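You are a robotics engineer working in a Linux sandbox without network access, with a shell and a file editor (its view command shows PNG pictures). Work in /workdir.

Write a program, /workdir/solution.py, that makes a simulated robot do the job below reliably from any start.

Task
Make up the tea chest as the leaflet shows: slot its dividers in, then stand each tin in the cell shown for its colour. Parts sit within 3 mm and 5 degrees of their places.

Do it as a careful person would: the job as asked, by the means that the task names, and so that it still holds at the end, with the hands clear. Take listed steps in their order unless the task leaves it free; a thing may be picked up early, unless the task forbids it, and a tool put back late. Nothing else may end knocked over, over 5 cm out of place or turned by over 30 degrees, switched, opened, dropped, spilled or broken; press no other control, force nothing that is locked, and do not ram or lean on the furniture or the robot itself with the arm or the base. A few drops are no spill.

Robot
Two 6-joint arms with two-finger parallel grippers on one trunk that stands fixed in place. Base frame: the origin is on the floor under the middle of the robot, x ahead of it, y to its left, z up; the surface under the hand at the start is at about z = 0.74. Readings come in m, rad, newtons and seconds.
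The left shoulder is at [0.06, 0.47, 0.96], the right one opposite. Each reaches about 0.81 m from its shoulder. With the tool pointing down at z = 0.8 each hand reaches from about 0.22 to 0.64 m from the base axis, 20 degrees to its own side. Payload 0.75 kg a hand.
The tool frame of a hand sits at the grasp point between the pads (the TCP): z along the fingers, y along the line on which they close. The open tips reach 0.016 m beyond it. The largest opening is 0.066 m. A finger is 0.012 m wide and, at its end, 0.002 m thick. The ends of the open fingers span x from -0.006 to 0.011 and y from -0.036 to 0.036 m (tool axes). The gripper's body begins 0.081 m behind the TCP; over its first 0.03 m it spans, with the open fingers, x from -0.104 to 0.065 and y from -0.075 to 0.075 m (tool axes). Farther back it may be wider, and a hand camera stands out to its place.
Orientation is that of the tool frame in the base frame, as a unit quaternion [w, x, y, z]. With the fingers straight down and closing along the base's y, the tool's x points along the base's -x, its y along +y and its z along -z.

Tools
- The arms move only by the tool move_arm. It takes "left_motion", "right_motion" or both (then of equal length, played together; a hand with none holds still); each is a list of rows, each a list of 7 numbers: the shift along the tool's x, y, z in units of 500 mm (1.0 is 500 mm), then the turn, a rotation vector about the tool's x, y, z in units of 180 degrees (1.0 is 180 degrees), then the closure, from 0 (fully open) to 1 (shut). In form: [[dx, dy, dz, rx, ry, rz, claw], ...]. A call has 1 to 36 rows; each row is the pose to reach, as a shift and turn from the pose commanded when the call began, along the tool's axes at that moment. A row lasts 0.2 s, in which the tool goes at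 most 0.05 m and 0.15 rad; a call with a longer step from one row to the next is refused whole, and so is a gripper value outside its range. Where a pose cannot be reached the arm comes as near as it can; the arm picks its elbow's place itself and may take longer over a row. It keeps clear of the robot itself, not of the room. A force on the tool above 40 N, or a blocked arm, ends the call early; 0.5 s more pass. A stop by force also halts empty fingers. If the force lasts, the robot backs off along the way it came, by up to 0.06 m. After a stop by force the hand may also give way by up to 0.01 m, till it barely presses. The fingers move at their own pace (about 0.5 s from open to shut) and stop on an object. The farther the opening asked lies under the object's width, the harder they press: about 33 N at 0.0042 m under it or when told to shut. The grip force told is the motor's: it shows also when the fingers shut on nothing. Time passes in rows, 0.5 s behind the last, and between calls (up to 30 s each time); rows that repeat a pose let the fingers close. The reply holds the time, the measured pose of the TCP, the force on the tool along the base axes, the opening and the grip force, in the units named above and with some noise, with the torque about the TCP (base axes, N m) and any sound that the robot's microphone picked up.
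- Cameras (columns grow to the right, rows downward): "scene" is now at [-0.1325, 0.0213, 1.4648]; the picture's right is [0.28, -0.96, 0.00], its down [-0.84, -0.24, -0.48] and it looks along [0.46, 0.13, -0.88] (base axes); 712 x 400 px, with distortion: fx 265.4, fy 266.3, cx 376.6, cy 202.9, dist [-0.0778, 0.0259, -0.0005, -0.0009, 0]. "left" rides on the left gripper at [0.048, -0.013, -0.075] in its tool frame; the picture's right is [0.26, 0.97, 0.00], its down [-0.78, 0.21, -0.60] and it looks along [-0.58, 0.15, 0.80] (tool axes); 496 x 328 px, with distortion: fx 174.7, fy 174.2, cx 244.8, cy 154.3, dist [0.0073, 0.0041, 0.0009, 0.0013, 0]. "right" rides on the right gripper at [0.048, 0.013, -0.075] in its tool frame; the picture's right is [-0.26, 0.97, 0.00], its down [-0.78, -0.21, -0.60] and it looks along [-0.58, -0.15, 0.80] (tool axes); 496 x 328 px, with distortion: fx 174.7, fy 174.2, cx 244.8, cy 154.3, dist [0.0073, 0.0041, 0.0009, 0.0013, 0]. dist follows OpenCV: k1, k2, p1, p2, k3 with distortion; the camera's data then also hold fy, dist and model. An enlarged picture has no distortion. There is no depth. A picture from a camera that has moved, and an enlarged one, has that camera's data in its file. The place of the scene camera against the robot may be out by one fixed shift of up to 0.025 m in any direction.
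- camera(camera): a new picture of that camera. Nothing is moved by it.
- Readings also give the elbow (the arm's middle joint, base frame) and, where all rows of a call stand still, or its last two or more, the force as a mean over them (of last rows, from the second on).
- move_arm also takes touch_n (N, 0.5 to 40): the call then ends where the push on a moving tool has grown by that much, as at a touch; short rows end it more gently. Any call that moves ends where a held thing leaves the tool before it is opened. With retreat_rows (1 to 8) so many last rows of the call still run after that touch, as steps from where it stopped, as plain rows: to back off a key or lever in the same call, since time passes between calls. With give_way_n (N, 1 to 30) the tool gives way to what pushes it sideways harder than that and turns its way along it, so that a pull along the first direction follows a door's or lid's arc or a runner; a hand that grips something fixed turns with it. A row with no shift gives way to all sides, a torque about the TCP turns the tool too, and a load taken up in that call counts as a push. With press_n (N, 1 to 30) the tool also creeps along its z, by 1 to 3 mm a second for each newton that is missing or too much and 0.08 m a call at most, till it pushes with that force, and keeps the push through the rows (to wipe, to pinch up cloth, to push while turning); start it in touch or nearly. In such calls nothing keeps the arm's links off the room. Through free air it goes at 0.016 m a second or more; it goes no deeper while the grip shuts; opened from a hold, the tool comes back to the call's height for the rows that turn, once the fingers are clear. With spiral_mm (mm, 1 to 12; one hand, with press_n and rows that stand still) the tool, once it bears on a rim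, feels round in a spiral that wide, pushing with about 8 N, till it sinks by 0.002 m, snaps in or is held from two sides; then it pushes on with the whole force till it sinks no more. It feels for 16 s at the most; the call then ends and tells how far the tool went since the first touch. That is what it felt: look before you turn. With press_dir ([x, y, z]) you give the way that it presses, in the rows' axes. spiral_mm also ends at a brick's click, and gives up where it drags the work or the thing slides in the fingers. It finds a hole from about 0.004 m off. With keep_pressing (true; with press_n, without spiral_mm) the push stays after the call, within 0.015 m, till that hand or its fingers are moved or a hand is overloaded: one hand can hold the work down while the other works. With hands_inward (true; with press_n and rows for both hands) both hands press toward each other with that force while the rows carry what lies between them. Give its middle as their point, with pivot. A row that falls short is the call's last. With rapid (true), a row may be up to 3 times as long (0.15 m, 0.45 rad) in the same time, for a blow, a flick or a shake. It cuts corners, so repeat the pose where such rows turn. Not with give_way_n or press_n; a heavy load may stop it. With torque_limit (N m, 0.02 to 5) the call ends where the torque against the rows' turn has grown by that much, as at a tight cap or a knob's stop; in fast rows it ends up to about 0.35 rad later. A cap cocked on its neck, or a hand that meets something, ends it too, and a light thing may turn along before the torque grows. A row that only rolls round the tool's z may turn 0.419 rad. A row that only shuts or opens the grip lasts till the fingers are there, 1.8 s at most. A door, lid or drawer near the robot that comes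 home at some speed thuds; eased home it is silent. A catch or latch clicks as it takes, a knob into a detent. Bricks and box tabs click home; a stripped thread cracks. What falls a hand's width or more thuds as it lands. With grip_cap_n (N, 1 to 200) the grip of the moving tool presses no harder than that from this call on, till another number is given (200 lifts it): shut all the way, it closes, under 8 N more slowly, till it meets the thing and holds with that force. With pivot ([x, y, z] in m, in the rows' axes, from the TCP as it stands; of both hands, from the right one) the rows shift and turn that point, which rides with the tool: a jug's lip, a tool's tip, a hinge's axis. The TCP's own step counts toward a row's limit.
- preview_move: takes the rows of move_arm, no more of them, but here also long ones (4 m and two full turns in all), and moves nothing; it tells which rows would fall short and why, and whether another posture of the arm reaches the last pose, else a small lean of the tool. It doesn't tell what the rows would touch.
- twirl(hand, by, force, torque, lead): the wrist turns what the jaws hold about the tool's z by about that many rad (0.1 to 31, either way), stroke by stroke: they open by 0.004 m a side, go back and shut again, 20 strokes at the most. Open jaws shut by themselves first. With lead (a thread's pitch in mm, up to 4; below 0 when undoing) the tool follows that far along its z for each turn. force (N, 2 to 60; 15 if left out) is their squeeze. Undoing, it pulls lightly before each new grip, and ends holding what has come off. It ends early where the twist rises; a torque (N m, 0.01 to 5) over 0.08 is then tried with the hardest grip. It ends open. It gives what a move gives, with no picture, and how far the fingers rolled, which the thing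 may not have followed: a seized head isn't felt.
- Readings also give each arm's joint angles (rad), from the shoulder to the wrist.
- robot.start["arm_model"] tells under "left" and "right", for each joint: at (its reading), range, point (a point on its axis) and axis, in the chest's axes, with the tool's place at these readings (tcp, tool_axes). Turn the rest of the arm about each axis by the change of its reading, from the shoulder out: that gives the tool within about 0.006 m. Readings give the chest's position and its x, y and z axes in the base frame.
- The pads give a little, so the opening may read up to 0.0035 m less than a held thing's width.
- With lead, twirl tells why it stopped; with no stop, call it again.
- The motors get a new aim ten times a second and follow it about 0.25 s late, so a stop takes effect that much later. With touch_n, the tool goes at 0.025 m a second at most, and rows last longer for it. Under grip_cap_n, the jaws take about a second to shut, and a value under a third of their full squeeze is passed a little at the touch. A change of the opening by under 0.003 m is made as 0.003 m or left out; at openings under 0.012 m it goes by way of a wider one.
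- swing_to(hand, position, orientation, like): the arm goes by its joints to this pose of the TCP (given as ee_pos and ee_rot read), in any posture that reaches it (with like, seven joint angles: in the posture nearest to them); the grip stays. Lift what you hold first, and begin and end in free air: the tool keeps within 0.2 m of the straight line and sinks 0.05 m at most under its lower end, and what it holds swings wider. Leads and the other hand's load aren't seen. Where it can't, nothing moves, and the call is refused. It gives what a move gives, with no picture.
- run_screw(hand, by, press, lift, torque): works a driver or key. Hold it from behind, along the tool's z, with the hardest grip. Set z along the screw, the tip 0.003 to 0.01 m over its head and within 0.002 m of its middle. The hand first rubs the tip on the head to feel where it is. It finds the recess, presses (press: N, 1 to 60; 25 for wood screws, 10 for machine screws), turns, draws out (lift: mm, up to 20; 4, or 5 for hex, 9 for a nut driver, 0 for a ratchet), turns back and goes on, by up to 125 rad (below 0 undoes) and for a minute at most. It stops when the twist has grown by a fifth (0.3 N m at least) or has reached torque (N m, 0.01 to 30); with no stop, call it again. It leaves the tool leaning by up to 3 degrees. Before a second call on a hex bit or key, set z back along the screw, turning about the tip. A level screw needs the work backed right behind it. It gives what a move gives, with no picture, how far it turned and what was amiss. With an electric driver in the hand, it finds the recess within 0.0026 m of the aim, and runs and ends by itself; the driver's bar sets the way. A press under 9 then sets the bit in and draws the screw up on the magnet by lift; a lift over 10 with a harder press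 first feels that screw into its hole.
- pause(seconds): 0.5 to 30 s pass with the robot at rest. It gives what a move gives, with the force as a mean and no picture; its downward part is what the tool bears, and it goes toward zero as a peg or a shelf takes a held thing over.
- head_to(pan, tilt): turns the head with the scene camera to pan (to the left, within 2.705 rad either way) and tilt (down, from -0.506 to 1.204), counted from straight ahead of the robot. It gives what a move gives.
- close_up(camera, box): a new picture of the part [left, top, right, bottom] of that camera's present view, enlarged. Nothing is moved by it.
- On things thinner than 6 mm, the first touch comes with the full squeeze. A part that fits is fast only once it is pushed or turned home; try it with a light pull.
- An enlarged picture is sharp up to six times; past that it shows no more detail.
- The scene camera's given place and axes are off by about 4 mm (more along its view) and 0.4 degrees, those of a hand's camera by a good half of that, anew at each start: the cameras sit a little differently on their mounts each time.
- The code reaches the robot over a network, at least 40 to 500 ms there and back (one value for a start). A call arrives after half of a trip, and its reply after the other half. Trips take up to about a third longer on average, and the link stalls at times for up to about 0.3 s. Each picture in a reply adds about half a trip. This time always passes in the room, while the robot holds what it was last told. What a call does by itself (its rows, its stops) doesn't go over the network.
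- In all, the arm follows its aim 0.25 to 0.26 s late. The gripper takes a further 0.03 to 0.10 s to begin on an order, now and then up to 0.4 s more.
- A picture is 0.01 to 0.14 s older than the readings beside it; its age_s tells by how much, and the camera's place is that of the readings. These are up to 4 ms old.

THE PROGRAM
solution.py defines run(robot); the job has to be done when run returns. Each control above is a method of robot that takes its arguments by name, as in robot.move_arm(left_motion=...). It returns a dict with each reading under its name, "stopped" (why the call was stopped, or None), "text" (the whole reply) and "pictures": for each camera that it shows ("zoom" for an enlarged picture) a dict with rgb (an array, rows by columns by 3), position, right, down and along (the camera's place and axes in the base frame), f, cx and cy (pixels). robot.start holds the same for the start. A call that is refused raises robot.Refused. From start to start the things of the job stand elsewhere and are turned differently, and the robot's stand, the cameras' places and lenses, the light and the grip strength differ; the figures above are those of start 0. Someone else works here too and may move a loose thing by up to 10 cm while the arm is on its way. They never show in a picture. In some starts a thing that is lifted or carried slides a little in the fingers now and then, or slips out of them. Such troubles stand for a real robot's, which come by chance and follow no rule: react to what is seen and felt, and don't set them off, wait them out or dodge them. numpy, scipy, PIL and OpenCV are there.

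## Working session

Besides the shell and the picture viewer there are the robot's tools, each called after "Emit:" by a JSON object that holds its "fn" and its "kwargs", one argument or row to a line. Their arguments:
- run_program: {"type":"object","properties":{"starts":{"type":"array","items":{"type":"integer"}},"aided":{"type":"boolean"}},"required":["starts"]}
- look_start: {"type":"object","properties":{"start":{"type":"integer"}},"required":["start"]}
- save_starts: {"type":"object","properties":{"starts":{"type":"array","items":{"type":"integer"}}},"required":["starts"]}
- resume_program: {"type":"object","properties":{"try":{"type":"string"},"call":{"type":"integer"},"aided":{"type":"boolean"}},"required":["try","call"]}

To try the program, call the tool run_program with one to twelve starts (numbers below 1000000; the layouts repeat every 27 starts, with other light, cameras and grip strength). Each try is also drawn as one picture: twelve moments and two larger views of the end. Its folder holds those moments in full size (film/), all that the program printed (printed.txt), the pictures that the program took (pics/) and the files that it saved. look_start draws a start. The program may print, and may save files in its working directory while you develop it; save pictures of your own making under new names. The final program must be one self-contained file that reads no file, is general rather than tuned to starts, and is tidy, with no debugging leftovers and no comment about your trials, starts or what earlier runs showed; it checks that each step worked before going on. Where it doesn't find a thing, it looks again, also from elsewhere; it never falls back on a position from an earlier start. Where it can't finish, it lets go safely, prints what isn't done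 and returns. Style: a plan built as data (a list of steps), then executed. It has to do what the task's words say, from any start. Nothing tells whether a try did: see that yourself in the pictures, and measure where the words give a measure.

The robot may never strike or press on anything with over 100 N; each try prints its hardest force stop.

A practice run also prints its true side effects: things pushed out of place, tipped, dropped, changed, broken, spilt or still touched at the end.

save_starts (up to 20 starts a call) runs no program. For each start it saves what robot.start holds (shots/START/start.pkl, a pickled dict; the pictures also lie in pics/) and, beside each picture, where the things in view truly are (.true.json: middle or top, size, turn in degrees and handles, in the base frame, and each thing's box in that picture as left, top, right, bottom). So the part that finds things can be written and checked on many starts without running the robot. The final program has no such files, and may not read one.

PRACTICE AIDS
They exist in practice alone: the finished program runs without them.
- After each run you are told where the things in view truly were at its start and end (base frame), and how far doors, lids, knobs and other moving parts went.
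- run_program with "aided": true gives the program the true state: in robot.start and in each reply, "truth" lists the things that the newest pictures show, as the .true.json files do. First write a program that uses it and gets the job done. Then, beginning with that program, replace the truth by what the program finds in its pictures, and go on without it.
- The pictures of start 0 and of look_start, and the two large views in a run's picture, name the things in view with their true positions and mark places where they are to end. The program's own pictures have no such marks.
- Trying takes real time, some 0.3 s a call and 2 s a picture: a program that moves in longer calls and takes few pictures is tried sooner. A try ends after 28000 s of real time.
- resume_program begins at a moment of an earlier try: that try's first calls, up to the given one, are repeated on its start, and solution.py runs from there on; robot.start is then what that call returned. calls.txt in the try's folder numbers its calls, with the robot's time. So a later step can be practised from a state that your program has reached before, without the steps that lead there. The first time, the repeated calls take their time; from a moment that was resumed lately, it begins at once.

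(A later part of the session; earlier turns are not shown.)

```bash
cd /workdir; wc -l src/*.py solution.py; cat build.sh; ls runs | tail -8
```

```text
   120 src/a_head.py
   218 src/b_shapes.py
   245 src/c_vision.py
   245 src/d_arm.py
   163 src/e_survey.py
   151 src/f_plan.py
   445 src/g_lookout.py
   307 src/h_job.py
    63 src/i_steps.py
  2069 solution.py
  4026 total
#!/bin/sh
# build.sh [extra files]: concatenates src/*.py (and dev overrides) into solution.py
cd /workdir
python - "$@" <<'P'
import glob,sys
parts=[open(f).read().strip('\n') for f in sorted(glob.glob('src/*.py'))+sys.argv[1:]]
open('solution.py','w').write('\n\n\n'.join(parts)+'\n')
P
025_start5
025_start6
025_start8
025_start9
026_start0
026_start12
026_start6
026_start8
```

```bash
cd /workdir; cat src/a_head.py src/b_shapes.py src/i_steps.py
```

```text
"""Make up the tea chest: slot the dividers in, then stand each tin in its cell."""
from collections import namedtuple
from contextlib import suppress
from functools import cached_property
from itertools import product

import cv2
import numpy as np
from scipy.ndimage import gaussian_filter1d
from scipy.optimize import least_squares, linear_sum_assignment
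from scipy.spatial import cKDTree
from scipy.spatial.transform import Rotation

MM = 0.001
DEG = np.pi / 180
X, Y, Z = np.eye(3)

# The parts. A part's origin is the middle of its underside; the chest's label faces its -y.
TABLE = 0.74
CHEST_L, CHEST_W, RIM, FLOOR = 0.224, 0.118, 0.0467, 0.0067
WALL, GROOVE_DEPTH, GROOVE_W, PITCH = 0.008, 0.003, 0.0048, 0.053
LONG_L, SHORT_L, BOARD_T, BOARD_H = 0.213, 0.107, 0.004, 0.040
STAND_SLOTS, STAND_FLOOR, STAND_H = (0.054, 0.018, -0.018, -0.054), 0.006, 0.018
TIN_R, LID_RING = 0.0226, 0.01925
TIN_SEAM, TIN_BAND, TIN_BRIM, TIN_H = 0.0013, 0.054, 0.0652, 0.066

# Colours of top faces, as they look beside a table top of neutral grey.
GREY, BAMBOO, WALNUT, SLATE = (1.0, 1.0, 1.0), (1.15, 0.93, 0.64), (0.62, 0.45, 0.34), (0.49, 0.49, 0.53)
GOLD, LIGHT_INK, DARK_INK = (1.2, 0.95, 0.5), (1.5, 1.5, 1.5), (0.4, 0.35, 0.3)
TIN_COLOURS = {
    "black": (0.38, 0.38, 0.38), "blue": (0.50, 0.65, 1.04), "cream": (1.38, 1.31, 1.18),
    "green": (0.56, 0.88, 0.64), "orange": (1.44, 0.84, 0.53), "purple": (0.85, 0.62, 1.05),
    "red": (1.10, 0.54, 0.51), "yellow": (1.35, 1.10, 0.33),
}

# The hand, in its tool frame. Sections through a finger: z, least and most x, least and most y beyond the pad.
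WIDEST = 0.066
PAD = np.array([3.5, 0, 12]) * MM
FINGER = np.array([
    (16, -1.3, 8.4, 0.1, 2.2), (-20, -13.9, 15.8, 3.5, 17.2), (-36, -23, 21, 3, 23), (-43, -28, 27, 3, 24),
    (-49, -30, 29, 3, 24), (-55, -27, 27, 3, 24), (-59, -22, 22, 3, 24), (-72, -22, 22, 3, 24),
]) * MM
HAND_BOXES = np.array([
    (-32, 32, -75, 75, -105, -72), (33, 66, -28, 28, -90, -60),
    (-104, -20, -25, 25, -135, -81), (-35, 35, -35, 35, -230, -105),
]) * MM


class Trouble(Exception):
    """A step did not come off as planned."""


# ---------------------------------------------------------------- geometry

def turn(vector):
    return cv2.Rodrigues(np.array(vector, float))[0]


def turn_vector(matrix):
    return Rotation.from_matrix(matrix).as_rotvec()


def unit(v):
    return v / (np.linalg.norm(v, axis=-1, keepdims=True) + 1e-12)


def wrap(angle, period=2 * np.pi):
    return (angle + period / 2) % period - period / 2


class Pose:
    """A rigid transform; a @ b composes two, a(points) maps points."""

    def __init__(self, p=(0, 0, 0), R=None):
        self.p = np.array(p, float)
        self.R = np.eye(3) if R is None else np.array(R, float)

    def __matmul__(self, other):
        return Pose(self(other.p), self.R @ other.R)

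    def __call__(self, points):
        return np.asarray(points, float) @ self.R.T + self.p

    def inv(self):
        return Pose(-self.p @ self.R, self.R.T)

    def shifted(self, by):
        return Pose(self.p + by, self.R)

    def turned(self, vector, about=None):
        about = self.p if about is None else about
        R = turn(vector)
        return Pose(about + R @ (self.p - about), R @ self.R)

    def towards(self, other, share):
        step = turn_vector(other.R @ self.R.T)
        return Pose(self.p + share * (other.p - self.p), turn(share * step) @ self.R)

    def gap(self, other):
        """Distance and angle to another pose."""
        return np.linalg.norm(other.p - self.p), np.linalg.norm(turn_vector(other.R @ self.R.T))

    @property
    def yaw(self):
        return np.arctan2(self.R[1, 0], self.R[0, 0])

    @property
    def tilt(self):
        return np.arccos(np.clip(self.R[2, 2], -1, 1))


def on_table(x, y, yaw=0.0, height=0.0):
    return Pose((x, y, TABLE + height), turn(Z * yaw))


def hand_axes(heading, lean=0.0):
    """Fingers down, camera looking along heading, tips leaning that way by lean."""
    return turn(Z * heading) @ turn(-Y * lean) @ np.diag([-1.0, 1.0, -1.0])


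# ---------------------------------------------------------------- shapes

# Points a millimetre apart on a shape's edges and printed lines. Ink is a line's colour (zero for an edge);
# bulge tells how far a curved surface may stand out before its outline.
Outline = namedtuple("Outline", "points directions serial ink bulge")


def ring(radius, height, count=8):
    angle = np.arange(count) * 2 * np.pi / count
    return np.c_[radius * np.cos(angle), radius * np.sin(angle), np.full(count, height)]


def beyond(excess):
    """The distance from a solid, below zero inside it, from how far a point is beyond each of its bounds."""
    return np.linalg.norm(np.maximum(excess, 0), axis=-1) + np.minimum(excess.max(-1), 0)


class Blocks:
    """A thing made of boxes, each given as (x0, x1, y0, y1, z0, z1, colour); shade names the colour it passes for."""

    def __init__(self, boxes, shade=None):
        self.shade = shade
        self.spans = np.sort(np.array([b[:6] for b in boxes]).reshape(-1, 3, 2), axis=2)
        self.lo, self.hi = self.spans[..., 0], self.spans[..., 1]
        self.colours = np.array([b[6] for b in boxes])
        self.centre = (self.lo.min(0) + self.hi.max(0)) / 2
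        self.radius = np.linalg.norm(self.hi.max(0) - self.centre)
        self.hull = np.array(list(product(*zip(self.lo.min(0), self.hi.max(0)))))

    @cached_property
    def samples(self):
        found = {}
        for span in self.spans:
            for axis in range(3):
                u, v = (axis + 1) % 3, (axis + 2) % 3
                for k in range(int(np.ceil(span[axis, 0] / MM - 0.4)), int(span[axis, 1] / MM + 1000.4) - 1000):
                    for a in span[u]:
                        for b in span[v]:
                            point = np.zeros(3)
                            point[[axis, u, v]] = (k + 0.5) * MM, a, b
                            found[tuple(np.round(point, 5))] = (*point, axis, k)
        rows = np.array(list(found.values()))
        return Outline(rows[:, :3], np.eye(3)[rows[:, 3].astype(int)], rows[:, 4].astype(int),
                       np.zeros((len(rows), 3)), np.zeros(len(rows)))

    def edges(self, eye):
        return self.samples

    def hit(self, eye, rays):
        """Range, face number and colour of what each ray meets."""
        inverse = 1 / np.where(np.abs(rays) < 1e-9, 1e-9, rays)[:, None]
        a, b = (self.lo - eye) * inverse, (self.hi - eye) * inverse
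        near = np.minimum(a, b)
        entry = near.max(2)
        entry = np.where((entry < np.maximum(a, b).min(2)) & (entry > 0), entry, np.inf)
        box, row = entry.argmin(1), np.arange(len(rays))
        axis = near[row, box].argmax(1)
        plane = np.where(rays[row, axis] > 0, self.lo[box, axis], self.hi[box, axis])
        face = np.round(plane * 1e4).astype(int) * 3 + axis
        return entry[row, box], face, self.colours[box] * np.where(axis == 2, 1.0, 0.65)[:, None]

    def distance(self, points):
        return beyond(np.maximum(self.lo - points[:, None], points[:, None] - self.hi)).min(1)


class Tin:
    """A cylinder with a ring printed on its lid and a gold band round it."""

    centre = Z * TIN_H / 2
    radius = np.hypot(TIN_R, TIN_H / 2)
    hull = np.vstack([ring(TIN_R, 0, 12), ring(TIN_R, TIN_H, 12)])

    def __init__(self, shade):
        self.shade, self.colour = shade, np.array(TIN_COLOURS[shade])
        self.ink = DARK_INK if self.colour[1] > 1 else LIGHT_INK

    def edges(self, eye):
        circle, plain = ring(1, 0, 144), (0, 0, 0)
        facing = circle @ eye - TIN_R
        curves = [(circle[facing < 0] if eye[2] > TIN_H else circle, TIN_R, TIN_BRIM, plain),
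                  (circle, TIN_R, TIN_SEAM, plain), (circle, LID_RING, TIN_H, self.ink),
                  (circle[facing > 0.4 * facing.max()], TIN_R, TIN_BAND, GOLD)]
        rows = [np.c_[arc * radius + Z * height, np.cross(Z, arc), np.tile([*ink, 0.002], (len(arc), 1))]
                for arc, radius, height, ink in curves]
        spread = np.arccos(min(1.0, TIN_R / (np.hypot(eye[0], eye[1]) + 1e-9)))
        for side in np.arctan2(eye[1], eye[0]) + np.array([-spread, spread]):
            rows.append([(TIN_R * np.cos(side), TIN_R * np.sin(side), k * MM, *Z, *plain, 0.012) for k in range(3, 64)])
        rows = np.vstack(rows)
        return Outline(rows[:, :3], rows[:, 3:6], np.arange(len(rows)), rows[:, 6:9], rows[:, 9])

    def hit(self, eye, rays):
        a = (rays[:, :2] ** 2).sum(1) + 1e-12
        b = rays[:, :2] @ eye[:2]
        root = b * b - a * (eye[:2] @ eye[:2] - TIN_R ** 2)
        half = np.sqrt(np.maximum(root, 0))
        caps = (np.array([TIN_SEAM, TIN_BRIM]) - eye[2]) / np.where(np.abs(rays[:, 2:]) < 1e-9, 1e-9, rays[:, 2:])
        side, cap = (-b - half) / a, caps.min(1)
        entry = np.maximum(side, cap)
        met = (root > 0) & (entry > 0) & (entry < np.minimum((half - b) / a, caps.max(1)))
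        lid = cap > side
        return np.where(met, entry, np.inf), lid.astype(int), self.colour * np.where(lid, 1.0, 0.75)[:, None]

    def distance(self, points):
        return beyond(np.c_[np.hypot(points[:, 0], points[:, 1]) - TIN_R, np.abs(points[:, 2] - TIN_H / 2) - TIN_H / 2])


def between(ends, gaps, width):
    """The stretches that are left of -ends..ends once gaps of that width are cut out."""
    marks = [-ends] + [g + s * width / 2 for g in sorted(gaps) for s in (-1, 1)] + [ends]
    return list(zip(marks[::2], marks[1::2]))


def chest_shape():
    a, b = CHEST_L / 2, CHEST_W / 2
    shell = WALL - GROOVE_DEPTH
    boxes = [(-a, a, -b, b, 0, FLOOR, np.multiply(BAMBOO, 0.88))]
    for s in (-1, 1):
        boxes.append((-a, a, s * b, s * (b - shell), FLOOR, RIM, BAMBOO))
        boxes.append((s * a, s * (a - shell), -b, b, FLOOR, RIM, BAMBOO))
        for x0, x1 in between(a - WALL, (-PITCH, 0, PITCH), GROOVE_W):
            boxes.append((x0, x1, s * (b - shell), s * (b - WALL), FLOOR, RIM, BAMBOO))
        for y0, y1 in between(b - shell, (0,), GROOVE_W):
            boxes.append((s * (a - shell), s * (a - WALL), y0, y1, FLOOR, RIM, BAMBOO))
    return Blocks(boxes)


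def divider_shape(length, notches, notched_half, whole_half):
    t = BOARD_T / 2
    boxes = [(-length / 2, length / 2, -t, t, *whole_half, WALNUT)]
    boxes += [(x0, x1, -t, t, *notched_half, WALNUT) for x0, x1 in between(length / 2, notches, GROOVE_W)]
    shape = Blocks(boxes, "walnut")
    shape.length = length
    return shape


def stand_shape():
    boxes = [(-0.045, 0.045, -0.07, 0.07, 0, STAND_FLOOR, SLATE)]
    boxes += [(-0.045, 0.045, y0, y1, STAND_FLOOR, STAND_H, SLATE)
              for y0, y1 in between(0.07, STAND_SLOTS, 0.005)]
    return Blocks(boxes, "black")


LOWER, UPPER = (0, BOARD_H / 2), (BOARD_H / 2, BOARD_H)
CHEST, STAND = chest_shape(), stand_shape()
LONG = divider_shape(LONG_L, (-PITCH, 0, PITCH), UPPER, LOWER)
SHORT = divider_shape(SHORT_L, (0,), LOWER, UPPER)
TINS = {name: Tin(name) for name in TIN_COLOURS}

Body = namedtuple("Body", "shape pose")


def moved(bodies, move):
    return [Body(shape, move @ pose) for shape, pose in bodies]


# The cells as the leaflet's view from above lists them, and the dividers in their stand.
CELLS = [np.array([x, y, 0]) * PITCH for y in (0.5, -0.5) for x in (-1.5, -0.5, 0.5, 1.5)]
RACKED = [Body(shape, Pose((0, y, STAND_FLOOR))) for shape, y in zip((LONG, SHORT, SHORT, SHORT), STAND_SLOTS)]

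# The robot's own base plate, and the leaflet's sheet with the foot behind it.
PLATE = Body(Blocks([(-0.1, 0.182, -0.65, 0.65, 0.80, 0.836, SLATE)], "black"), Pose())
SHEET = Pose(R=turn(X * 60 * DEG))
LEAFLET = Blocks([(-0.212, 0.212, 0.57 * z - 0.003, 0.19, z, z + 0.03, GREY) for z in np.arange(9) * 0.03])


def finger_sections(opening, side):
    return np.array([[(x, side * (opening / 2 + y), z) for x in (x0, x1) for y in (y0, y1)]
                     for z, x0, x1, y0, y1 in FINGER])


def box_points(box, spacing):
    """A lattice of points on a box's surface."""
    lines = [np.linspace(a, b, int((b - a) / spacing) + 2) for a, b in np.reshape(box, (3, 2))]
    points = np.stack(np.meshgrid(*lines), -1).reshape(-1, 3)
    return points[((points == box[::2]) | (points == box[1::2])).any(1)]


HAND_POINTS = np.vstack([box_points(box, 0.022) for box in HAND_BOXES])
CUBE = np.array(list(product((-1, 1), repeat=3)))


def hand_points(opening):
    points = [HAND_POINTS]
    for side in (-1, 1):
        corners = finger_sections(opening, side)
        rings = np.vstack([np.linspace(corners[0], corners[1], 10), corners[2:]])
        points += [rings.reshape(-1, 3), (rings + rings[:, [2, 3, 0, 1]]).reshape(-1, 3) / 2]
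    return np.vstack(points)


def clearance(points, bodies, enough=0.02):
    """How far the points keep from the table and the bodies, up to what is enough."""
    least = min(enough, points[:, 2].min() - TABLE)
    for shape, pose in bodies:
        near = points[np.linalg.norm(points - pose(shape.centre), axis=1) < shape.radius + enough]
        if len(near):
            least = min(least, shape.distance(pose.inv()(near)).min())
    return least


FACES = 100000


def cast(eye, rays, bodies):
    """What each ray meets first among the bodies and the table: range, face number, colour."""
    reach = np.where(rays[:, 2] < -1e-3, (TABLE - 0.02 - eye[2]) / np.minimum(rays[:, 2], -1e-3), 9.0)
    face, colour = np.zeros(len(rays), int), np.tile(GREY, (len(rays), 1))
    for number, (shape, pose) in enumerate(bodies, 1):
        offset = pose(shape.centre) - eye
        near = np.flatnonzero(offset @ offset - (rays @ offset) ** 2 < shape.radius ** 2)
        if len(near):
            t, f, c = shape.hit(pose.inv()(eye), rays[near] @ pose.R)
            first = t < reach[near]
            index = near[first]
            reach[index], face[index], colour[index] = t[first], f[first] + number * FACES, c[first]
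    return reach, face, colour


# ---------------------------------------------------------------- the plan

# Where a step is needed, the steps after it have to wait for it.
Step = namedtuple("Step", "title action arguments needed")
TRIES, ROUNDS = 5, 3

PREPARATION = [Step("find the chest", Job.take_bearings, (), True),
               Step("read the leaflet", Job.read_leaflet, (), True),
               Step("find the dividers and the tins", Job.survey, (), True),
               Step("bring the chest within reach", Job.shift_chest, (), False)]
STAND_DOWN = Step("take the hands away", Job.stand_down, (), False)


def slotting(job):
    """The leaflet's steps for the dividers that are not in yet, the long one first."""
    return [Step(f"slot in the {name}", Job.put_in, (name,), True) for name in DIVIDERS if name not in job.fitted]


def filling(job):
    """The leaflet's steps for the tins that are not in yet, those with the cells hardest to reach first."""
    tins = sorted((name for name in job.places if name not in [*DIVIDERS, *job.fitted]),
                  key=lambda name: -hardship(job.arms, SHAPES[name], job.places[name], [job.chest])[0])
    return [Step(f"stand the {name} in its cell", Job.put_in, (name,), False) for name in tins]


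STAGES = [(slotting, Step("look the dividers over", Job.inspect, (DIVIDERS,), False)),
          (filling, Step("look the tins over", Job.inspect, ([colour + " tin" for colour in TINS],), False))]


def attempt(job, step):
    """Does a step, trying it again after trouble; tells whether it worked."""
    for number in range(TRIES):
        try:
            if number:
                job.recover()
            step.action(job, *step.arguments)
            return True
        except (Trouble, job.robot.Refused) as trouble:
            reason = trouble
    print(f"Could not {step.title}: {reason}.")
    if step is not STAND_DOWN:
        attempt(job, STAND_DOWN)
    return False


def carry_out(job, steps):
    """Does the steps in turn; tells whether all that are needed worked."""
    return all(attempt(job, step) or not step.needed for step in steps)


def run(robot):
    job = Job(robot)
    if not carry_out(job, PREPARATION):
        print("Not done: no divider and no tin has been put in.")
        return
    for steps, check in STAGES:
        for _ in range(ROUNDS):
            if steps(job):
                carry_out(job, steps(job) + [check])
        if steps(job):
            print("Not done: " + "; ".join(step.title for step in slotting(job) + filling(job)) + ".")
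            break
    attempt(job, STAND_DOWN)
```

```bash
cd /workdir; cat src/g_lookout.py
```

```text
# ---------------------------------------------------------------- keeping track of the table

WORK_AREA = box_points(np.array([0.17, 0.72, -0.55, 0.55, TABLE, TABLE + TIN_H]), 1)
WHOLE_TABLE = box_points(np.array([0.17, 0.8, -0.8, 0.8, TABLE, TABLE + TIN_H]), 1)
LEAFLET_AREA = box_points(np.array([0.58, 0.85, -0.42, 0.52, TABLE, TABLE + 0.28]), 1)
DIVIDERS = ("long divider", "first short divider", "second short divider", "third short divider")
DIVIDER_PLACES = [Pose(Z * FLOOR)] + [Pose((x, 0, FLOOR), turn(Z * np.pi / 2)) for x in (-PITCH, 0, PITCH)]
SLOTS = {name: body.pose for name, body in zip(DIVIDERS, RACKED)}
SHAPES = {"chest": CHEST, **{name: body.shape for name, body in zip(DIVIDERS, RACKED)},
          **{colour + " tin": shape for colour, shape in TINS.items()}}

# A pose as one picture shows it, with the doubt that is left of it.
Sight = namedtuple("Sight", "pose doubt")


def level(pose, height=0.0):
    return on_table(pose.p[0], pose.p[1], pose.yaw, height)


def squared(hold):
    """A part's pose in the tool frame, brought into the plane between the pads."""
    hold = hold.turned(np.cross(hold.R[:, 1], Y) * np.sign(hold.R[1, 1]), PAD)
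    return hold.shifted(-Y * hold.p[1])


def seated(shape, local, slack=0.0):
    """Whether a part is well within its tolerance, given its pose against its place."""
    askew = 0 if isinstance(shape, Tin) else wrap(local.yaw, np.pi)
    off = np.linalg.norm(local(shape.centre) - shape.centre)
    return off < 2.4 * MM + slack and max(abs(askew), local.tilt) < 4 * DEG


def begun(shape, local):
    """Whether a part is well on its way in, given its pose against its place."""
    askew = 0 if isinstance(shape, Tin) else wrap(local.yaw, np.pi)
    return np.hypot(*local.p[:2]) < 0.007 and local.p[2] < 0.028 and max(abs(askew), local.tilt) < 9 * DEG


def at_rest(shape, pose):
    """A pose that was found freely, made level where it nearly is; a tin is rolled till its y is level."""
    if pose.tilt < 4 * DEG and abs(pose.p[2] - TABLE) < 0.003:
        return level(pose)
    return spun(pose, np.arctan2(pose.R[2, 1], pose.R[2, 0])) if isinstance(shape, Tin) else pose


def match(name, views, movers, freedoms, others=(), riders=(), least=0.42):
    """The fit of these bodies to the pictures; trouble if they don't show there."""
    fit = Fitter(views, movers, freedoms, others, riders).run()
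    if fit.score < least or fit.count < 20:
        raise Trouble(f"the {name} is not where it was expected")
    return fit


class Lookout:
    """What stands where, as the cameras have shown it."""

    def __init__(self, robot):
        self.robot = robot
        self.arms = [Arm(robot, "left"), Arm(robot, "right")]
        self.mend, self.wide, self.latest, self.close_view, self.chest = Pose(), None, None, None, None
        self.loose, self.fitted, self.places = {}, {}, dict(zip(DIVIDERS, DIVIDER_PLACES))

    def inside(self, chest, kind=object):
        return [Body(shape, chest @ pose) for shape, pose in self.fitted.values() if isinstance(shape, kind)]

    def others(self, *but):
        return [body for name, body in self.loose.items() if name not in but] + [PLATE]

    def everything(self, *but):
        return self.others(*but) + [Body(CHEST, self.chest)] + self.inside(self.chest)

    def partner(self, arm):
        return self.arms[1 - self.arms.index(arm)]

    def missing(self):
        """The parts that are neither in their places nor in a hand."""
        return [name for name in self.places if name not in [*self.fitted, *(arm.held for arm in self.arms)]]

    def racked(self):
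        """The dividers that are taken to be in their stand."""
        stand = self.loose["stand"].pose
        return [name for name in DIVIDERS
                if name in self.loose and self.loose[name].pose.gap(stand @ SLOTS[name])[0] < 0.012]

    # ------------------------------------------------------------ the scene camera

    def overhead(self, points):
        """An enlarged picture of these points from the scene camera, without the robot's own parts."""
        box = self.wide.box(self.mend.inv()(points))
        view = View(self.robot.close_up(camera="scene", box=box)["pictures"]["zoom"], self.mend)
        view.blank(box_points(np.array([0, 0.18, -0.6, 0.6, 0.83, 0.835]), 1))
        for arm in self.arms:
            if not arm.resting:
                view.blank_arm(arm)
        return view

    def clear_view(self):
        for arm in self.arms:
            arm.park()
        if self.wide is None:
            self.robot.head_to(pan=0.0, tilt=0.9)
            self.wide = View(self.robot.camera(camera="scene")["pictures"]["scene"])
        self.latest = Survey(self.overhead(WORK_AREA))
        return self.latest

    def sight_chest(self, view, chest, freedoms, others=(), least=0.45):
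        movers = [Body(CHEST, chest)] + self.inside(chest, Blocks)
        fit = match("chest", [view], movers, freedoms, [*others, *self.others()], self.inside(chest, Tin), least)
        return Sight(fit.move @ chest, fit.narrow(freedoms))

    def find_chest(self, survey):
        """The chest as the scene camera sees it, turned the way that it was last known to be."""
        found, eye = survey.chest().pose, survey.view.pose.p
        if self.chest is not None and abs(wrap(found.yaw - self.chest.yaw)) > np.pi / 2:
            found = spun(found, np.pi)
        for pose in (found,) if self.chest is None else (found, self.chest):
            ray = unit(pose.p - eye) * (0.02 if self.chest is None else MM)
            rough = np.vstack([anywhere(pose.p, 0.002, 0.2 * DEG), along_table(pose.p, 0.005, 2 * DEG), slides(ray)])
            fine = np.vstack([anywhere(pose.p, 0.002, 0.3 * DEG), slides(ray / 3)])
            with suppress(Trouble):
                pose = self.sight_chest(survey.view, pose, rough).pose
                view = self.overhead(pose(CHEST.hull * 1.2))
                pose = self.sight_chest(view, pose, fine, least=0.55).pose
                view.pose, self.close_view = level(pose) @ pose.inv() @ view.pose, view
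                return pose
        raise Trouble("the chest is not in view")

    def find_leaflet(self):
        survey = Survey(self.overhead(LEAFLET_AREA))
        found = survey.leaflet()
        if found.score > 0.3:
            self.loose["leaflet"] = Body(LEAFLET, found.pose)
        return survey

    def find_stand(self, survey):
        """Finds the stand with the dividers that are still in it, near where it last stood."""
        names, yaws, allowed = DIVIDERS, np.arange(0, 360, 4) * DEG, True
        if "stand" in self.loose:
            names, last = self.racked(), self.loose["stand"].pose
            yaws, allowed = last.yaw + np.arange(-40, 41, 4) * DEG, np.linalg.norm(GRID - last.p, axis=2) < 0.14
        racked = {name: Body(SHAPES[name], SLOTS[name]) for name in names}
        found = survey.stand(racked.values(), yaws, allowed)
        if found.score > 0.3:
            self.loose["stand"] = Body(STAND, found.pose)
        if "stand" not in self.loose:
            raise Trouble("the dividers are not in view")
        self.loose.update(zip(racked, moved(racked.values(), self.loose["stand"].pose)))

    def find_tins(self, survey):
        leaflet = self.loose["leaflet"].pose
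        allowed = LEAFLET.distance(leaflet.inv()(GRID.reshape(-1, 3))).reshape(GRID.shape[:2]) > 0.018
        for name in self.missing():
            if name not in DIVIDERS:
                score, pose = survey.tin(SHAPES[name].shade, allowed)
                cell = min(self.chest(CELLS), key=lambda cell: np.linalg.norm(cell - pose.p))
                if np.linalg.norm(cell - pose.p) < PITCH / 2:
                    pose = Pose(cell + Z * FLOOR)
                if score > 0.15:
                    self.loose[name] = Body(SHAPES[name], pose)

    def survey(self):
        """Finds the chest and, roughly, everything that is not in it yet."""
        survey = self.clear_view()
        self.chest = level(self.find_chest(survey))
        self.find_leaflet()
        self.find_tins(survey)
        survey.view.blank(self.chest(CHEST.hull))
        self.find_stand(survey)

    def read_leaflet(self):
        self.clear_view()
        survey = self.find_leaflet()
        if "leaflet" not in self.loose:
            raise Trouble("the leaflet is not in view")
        layout, miss = survey.layout(self.loose["leaflet"].pose)
        if miss > 0.55:
            raise Trouble("the leaflet cannot be read")
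        self.places.update({colour + " tin": Pose(cell + Z * FLOOR) for colour, cell in zip(layout, CELLS)})

    # ------------------------------------------------------------ parts that are not held

    def sight_stand(self, view, blur):
        group = ["stand"] + self.racked()
        freedoms = np.vstack([blur, along_table(self.loose["stand"].pose.p, 0.005, 2 * DEG)])
        move = match("stand", [view], [self.loose[name] for name in group], freedoms, self.everything(*group)).move
        self.loose.update(zip(group, moved([self.loose[name] for name in group], move)))

    def sight_loose(self, view, name, blur, least):
        """Mends a loose part's pose by a picture; blur is the doubt about the camera's pose."""
        shape, pose = self.loose[name]
        along, across, _ = pose.R.T
        play = slides(X * 0.005, Y * 0.005)
        if name in DIVIDERS:
            play = np.vstack([slides(along * 2 * MM, across * 0.4 * MM),
                              swivels(pose.p, along * 1.5 * DEG, Z * 0.4 * DEG)])
        if pose.tilt > 3 * DEG:
            play = anywhere(pose(shape.centre), 2.5 * MM, 3 * DEG)
        fit = match(name, [view], [Body(shape, pose)], np.vstack([blur, play]), self.everything(name), least=least)
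        self.loose[name] = Body(shape, fit.move @ pose)
        return self.loose[name].pose

    def pinpoint(self, name):
        """Makes sure by an enlarged picture that a part stands where it is taken to."""
        shape, pose = self.loose[name]
        blur = anywhere(pose.p, MM, 0.2 * DEG)
        view = self.overhead(pose(shape.centre) + CUBE * (0.105 if name in DIVIDERS else 0.035))
        if name in self.racked():
            self.sight_stand(view, blur)
        self.sight_loose(view, name, blur, 0.48)

    def sight_placed(self, view, name, chest):
        """The pose against its place of a part that is in it, or nearly."""
        shape, place = SHAPES[name], chest @ self.places[name]
        along, across, _ = place.R.T
        play = np.vstack([slides(along * 0.5 * MM, across * 0.4 * MM, Z * 2.5 * MM), swivels(place.p, across * 1.5 * DEG)])
        if name not in DIVIDERS:
            play = slides(X * 2 * MM, Y * 2 * MM)
        freedoms = np.vstack([play, anywhere(place.p, 0.2 * MM, 0.2 * DEG)])
        around = [Body(CHEST, chest)] + moved([body for other, body in self.fitted.items() if other != name], chest)
        return place.inv() @ match(name, [view], [Body(shape, place)], freedoms, around, least=0.36).move @ place

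    def review(self, name):
        """Books a part that the last survey shows in its place as fitted or, if it is not quite home, as loose."""
        shape, place = SHAPES[name], self.chest @ self.places[name]
        self.fitted.pop(name, None)
        lid = place(ring(0.012, TIN_H))
        if name not in DIVIDERS and max(TINS, key=lambda colour: self.latest.share(colour, lid)) != shape.shade:
            raise Trouble(f"the {name} is not in its cell")
        local = self.sight_placed(self.close_view, name, self.chest)
        self.loose[name] = Body(shape, place @ local)
        if seated(shape, local):
            self.fitted[name] = Body(self.loose.pop(name).shape, self.places[name])

    def inspect(self, names):
        """Looks these parts over with the hands clear."""
        self.survey()
        for name in names:
            with suppress(Trouble):
                self.review(name)

    def locate(self, name):
        """Makes sure where a part is, after a survey: where it was last seen, in its place, in its slot or elsewhere."""
        shape, place = SHAPES[name], self.chest @ self.places[name]
        if name in self.loose and not begun(shape, place.inv() @ self.loose[name].pose):
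            with suppress(Trouble):
                return self.pinpoint(name)
        with suppress(Trouble):
            return self.review(name)
        if name in DIVIDERS:
            self.loose[name] = Body(shape, self.loose["stand"].pose @ SLOTS[name])
            with suppress(Trouble):
                return self.pinpoint(name)
        self.loose.pop(name, None)
        self.search(name)

    def vantages(self):
        """Surveys from one place after another."""
        yield self.clear_view()
        for arm, heading in product(self.arms, (0, 1)):
            for pose in list(self.viewpoints(arm, np.array([0.35, arm.chain.shoulder[1] / 2, TABLE + 0.15])))[heading::2][:1]:
                self.partner(arm).park()
                arm.travel(pose)
                yield Survey(arm.look())
        self.clear_view()
        yield Survey(self.overhead(WHOLE_TABLE))

    def search(self, name):
        """Finds a part however it lies, by its colour."""
        for survey in self.vantages():
            for point in survey.patches(SHAPES[name], self.everything()):
                with suppress(Trouble):
                    return self.examine(name, point)
        raise Trouble(f"the {name} is nowhere in view")

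    def examine(self, name, point):
        """Works out how a part lies near a point, from the scene camera and a hand's."""
        shape, known = SHAPES[name], self.everything()
        self.clear_view()
        views = [self.overhead(point + CUBE * (shape.radius + 0.06))]
        for arm in sorted(self.arms, key=lambda arm: np.linalg.norm(arm.chain.shoulder - point)):
            for pose in list(self.viewpoints(arm, point + Z * 0.02))[:3 - len(views)]:
                self.partner(arm).park()
                arm.travel(pose)
                views.append(arm.look())
        clues = [Survey(view).clues(shape, known, max(2, int(0.003 * view.f[0] / np.linalg.norm(view.pose.p - point))))
                 for view in views]
        poses = [pose.turned(pose.R[:, 0] * angle, pose(shape.centre))
                 for pose in likely_poses(shape, point, clues) for angle in (0, np.pi)]
        fits = []
        for pose in poses:
            blocks = [anywhere(pose(shape.centre), 0.004, 6 * DEG)] + [slides(*np.eye(3) * 1.5 * MM)] * len(views)
            freedoms, *sways = apart(blocks)
            fits.append(Fitter(views, [Body(shape, pose)], freedoms, known, sways=sways).run())
        best = likeliest(fits)
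        if fits[best].score < 0.36 or fits[best].count < 40:
            raise Trouble(f"the {name} is not there")
        self.loose[name] = Body(shape, at_rest(shape, fits[best].move @ poses[best]))

    # ------------------------------------------------------------ the part in the fingers

    def sight_held(self, arm, own, outer, shared, around, loose):
        """Sets how the part sits in the fingers; gives the twist that mends what the outer views were aligned by.

        Outer are views from elsewhere, each with the doubt about its pose; shared is a doubt that they all have.
        A loose part may have slid or swung in the fingers since it was last seen.
        """
        shape, pad, (x, y, z) = SHAPES[arm.held], arm.tool(PAD), arm.tool.R.T
        slide, swing = (3 * MM, 4 * DEG) if loose else (MM, 2 * DEG)
        play = np.vstack([slides(x * slide, y * 0.5 * MM, z * slide),
                          swivels(pad, x * 0.4 * DEG, y * swing, z * 0.25 * DEG)])
        views = [view for view, _ in outer] + [own]
        blocks = [shared, play] + [doubt for _, doubt in outer] + [slides(*np.eye(3) * 0.3 * MM)]
        common, freedoms, *sways = apart(blocks)
        sways = [sway - common for sway in sways[:-1]] + sways[-1:]
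        order = -1 if isinstance(shape, Tin) else 1
        poses, fits = [], []
        for angle, drop in product((0, -10 * DEG, 10 * DEG), (0, 0.014, 0.007)):
            poses.append((arm.tool @ squared(arm.hold)).turned(y * angle, pad).shifted(-Z * drop))
            fits.append(Fitter(views[::order], [Body(shape, poses[-1])], freedoms, around, sways=sways[::order]).run())
            if fits[-1].score > (0.48 if loose else 0.36) or fits[0].count < 40:
                break
        best = likeliest(fits)
        if fits[best].score < 0.33:
            if fits[0].count < 40:
                return np.zeros(6)
            raise Trouble(f"the {arm.held} does not show in the fingers")
        arm.hold = arm.tool.inv() @ fits[best].move @ poses[best]
        return fits[best].amounts[:len(shared)] @ shared

    def check_hold(self, arm):
        """Finds how the part sits in the fingers, away from the chest."""
        own = arm.look()
        arm.check_grip()
        scene = self.overhead(arm.tool.p + CUBE * 0.105)
        doubt = anywhere(arm.tool.p, 1.5 * MM, 0.3 * DEG)
        self.sight_held(arm, own, [(scene, doubt)], 0 * doubt, self.everything(), True)

    def observe(self, arm, place, loose=False):
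        """Finds how the part sits in the fingers, and gives its place as this hand sees it."""
        own, watcher = arm.look(), self.partner(arm)
        arm.check_grip()
        held = Body(SHAPES[arm.held], arm.tool @ arm.hold)
        region = np.vstack([pose(held.shape.hull) + 0.015 * step for pose in (held.pose, self.chest @ place) for step in CUBE])
        nudge, sights = along_table(self.chest.p, 0.003, 1 * DEG), []
        with suppress(Trouble):
            scene, blur = self.overhead(np.vstack([region, self.chest(CHEST.hull)])), anywhere(self.chest.p, 0.6 * MM, 0.15 * DEG)
            sights.append((scene, self.sight_chest(scene, self.chest, np.vstack([blur, nudge]), [held], 0.55)))
            self.chest, nudge = level(sights[0][1].pose), nudge / 8
        if not watcher.resting:
            with suppress(Trouble):
                side, blur = watcher.look(region), anywhere(region.mean(0), 0.0025, 0.4 * DEG)
                side.blank_arm(arm)
                sights.insert(0, (side, self.sight_chest(side, self.chest, blur, [held])))
        chest = (arm.bias or Pose()) @ self.chest
        doubt = np.vstack([anywhere(arm.tool.p, 1.2 * MM, 0.25 * DEG) * (0.5 if arm.bias else 1), nudge])
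        try:
            chest, doubt = self.sight_chest(own, chest, doubt, [held], 0.4)
        except Trouble:
            if not (sights and arm.bias):
                raise
        for view, sight in sights:
            view.pose = chest @ sight.pose.inv() @ view.pose
        shared = np.vstack([doubt, slides(X * 0.5 * MM, Y * 0.5 * MM, unit(chest.p - own.pose.p) * 1.2 * MM)])
        around = [Body(CHEST, chest)] + self.inside(chest) + self.others()
        outer = [(view, sight.doubt) for view, sight in sights]
        chest = twisted(chest, self.sight_held(arm, own, outer, shared, around, loose))
        arm.bias = chest @ self.chest.inv()
        return chest @ place

    # ------------------------------------------------------------ getting the hands' bearings

    def viewpoints(self, arm, point):
        """Poses from which a hand's camera has a point in clear view from different sides."""
        away = point - arm.chain.shoulder
        for swing, slant in ((-40, 35), (0, 12), (45, 35), (0, 48)):
            for extra in range(0, 40, 4):
                heading = np.arctan2(away[1], away[0]) + swing * DEG
                angle = (slant + extra) * DEG
                pose = arm.facing(point, heading, angle, 0.2 / np.cos(angle))
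                if arm.strain(pose) < 3 and pose.p[0] > 0.16:
                    yield pose
                    break

    def label_side(self, view, chest):
        """Evidence that the label is on the chest's -y wall (above 0) or on its +y wall (below 0)."""
        evidence = 0.0
        for side in (-1, 1):
            points = chest([(x, side * CHEST_W / 2, 0.026) for x in (-0.08, -0.06, 0.06, 0.08, -0.03, -0.01, 0.01, 0.03)])
            pixels, rays = view.project(points), unit(points - view.pose.p)
            reach = cast(view.pose.p, rays, [Body(CHEST, chest)] + self.others())[0]
            seen = view.shows(pixels) & (reach > np.linalg.norm(points - view.pose.p, axis=1) - 0.002)
            if -side * (rays @ chest.R[:, 1]).mean() > 0.2 and seen[:4].sum() > 1 and seen[4:].sum() > 2:
                redness = tone(view.sample(pixels) + 4)[:, 0]
                greener = np.median(redness[:4][seen[:4]]) - np.median(redness[4:][seen[4:]])
                evidence -= side * np.clip(greener / 0.12 - 1, -1, 1)
        return evidence

    def take_bearings(self):
        """Looks at the chest with all cameras, and works out their errors and those of the joints' readings."""
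        self.chest, self.mend = None, Pose()
        survey = self.clear_view()
        first = self.find_chest(survey)
        self.chest, sights = level(first), []
        evidence = self.label_side(survey.view, first)
        for arm in self.arms:
            for pose in list(self.viewpoints(arm, self.chest.p + Z * 0.03)):
                arm.travel(pose)
                view = arm.look()
                known = sum(sight[0] is arm for sight in sights)
                if not known:
                    arm.find_mount(view)
                roll = swivels(arm.tool.p, arm.tool.R[:, 2] * (1.5 if known else 5) * DEG)
                freedoms = np.vstack([anywhere(arm.tool.p, 0.004 if known else 0.01, 1.3 * DEG), roll])
                fit = Fitter([view], [Body(CHEST, self.chest)], freedoms).run(seeds=500, keep=6)
                if fit.score > 0.55 and fit.count > 100:
                    evidence += self.label_side(view, fit.move @ self.chest)
                    sights.append((arm, arm.q, arm.tool.inv() @ fit.move @ self.chest))
                    self.reconcile(first, sights)
            arm.park()
        if any(sum(sight[0] is arm for sight in sights) < 2 for arm in self.arms) or self.reconcile(first, sights) > 3:
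            raise Trouble("the hands' cameras do not agree on where the chest is")
        if abs(evidence) < 0.5:
            raise Trouble("the chest's label is not in view")
        self.mend = self.chest @ first.inv()
        self.chest = spun(self.chest, 0 if evidence > 0 else np.pi)
        if self.find_chest(self.clear_view()).gap(self.chest)[0] > 0.004:
            raise Trouble("the chest was moved while the cameras looked at it")

    def reconcile(self, first, sights):
        """Sets the joints' offsets and the chest's pose that suit all sights best; gives the worst miss."""
        likely = np.tile([0.01, 0.01, 0.01, 0.025, 0.025, 0.08], 2)

        def misses(x):
            chest, out = on_table(*x[12:]), []
            for arm, q, in_hand in sights:
                seen = arm.chain.forward(q + x[:12].reshape(2, 6)[self.arms.index(arm)])[0] @ in_hand
                out += [(seen.p - chest.p) / (0.6 * MM), turn_vector(seen.R @ chest.R.T) / (0.25 * DEG)]
            return np.r_[x[:12] / likely, (x[12:14] - first.p[:2]) / 0.015, wrap(x[14] - first.yaw) / (0.6 * DEG),
                         np.concatenate(out)]

        start = np.r_[self.arms[0].offsets, self.arms[1].offsets, self.chest.p[:2], self.chest.yaw]
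        result = least_squares(misses, start, x_scale=0.01)
        self.arms[0].offsets, self.arms[1].offsets = result.x[:12].reshape(2, 6)
        self.chest = on_table(*result.x[12:])
        return np.abs(result.fun[15:]).max()
```

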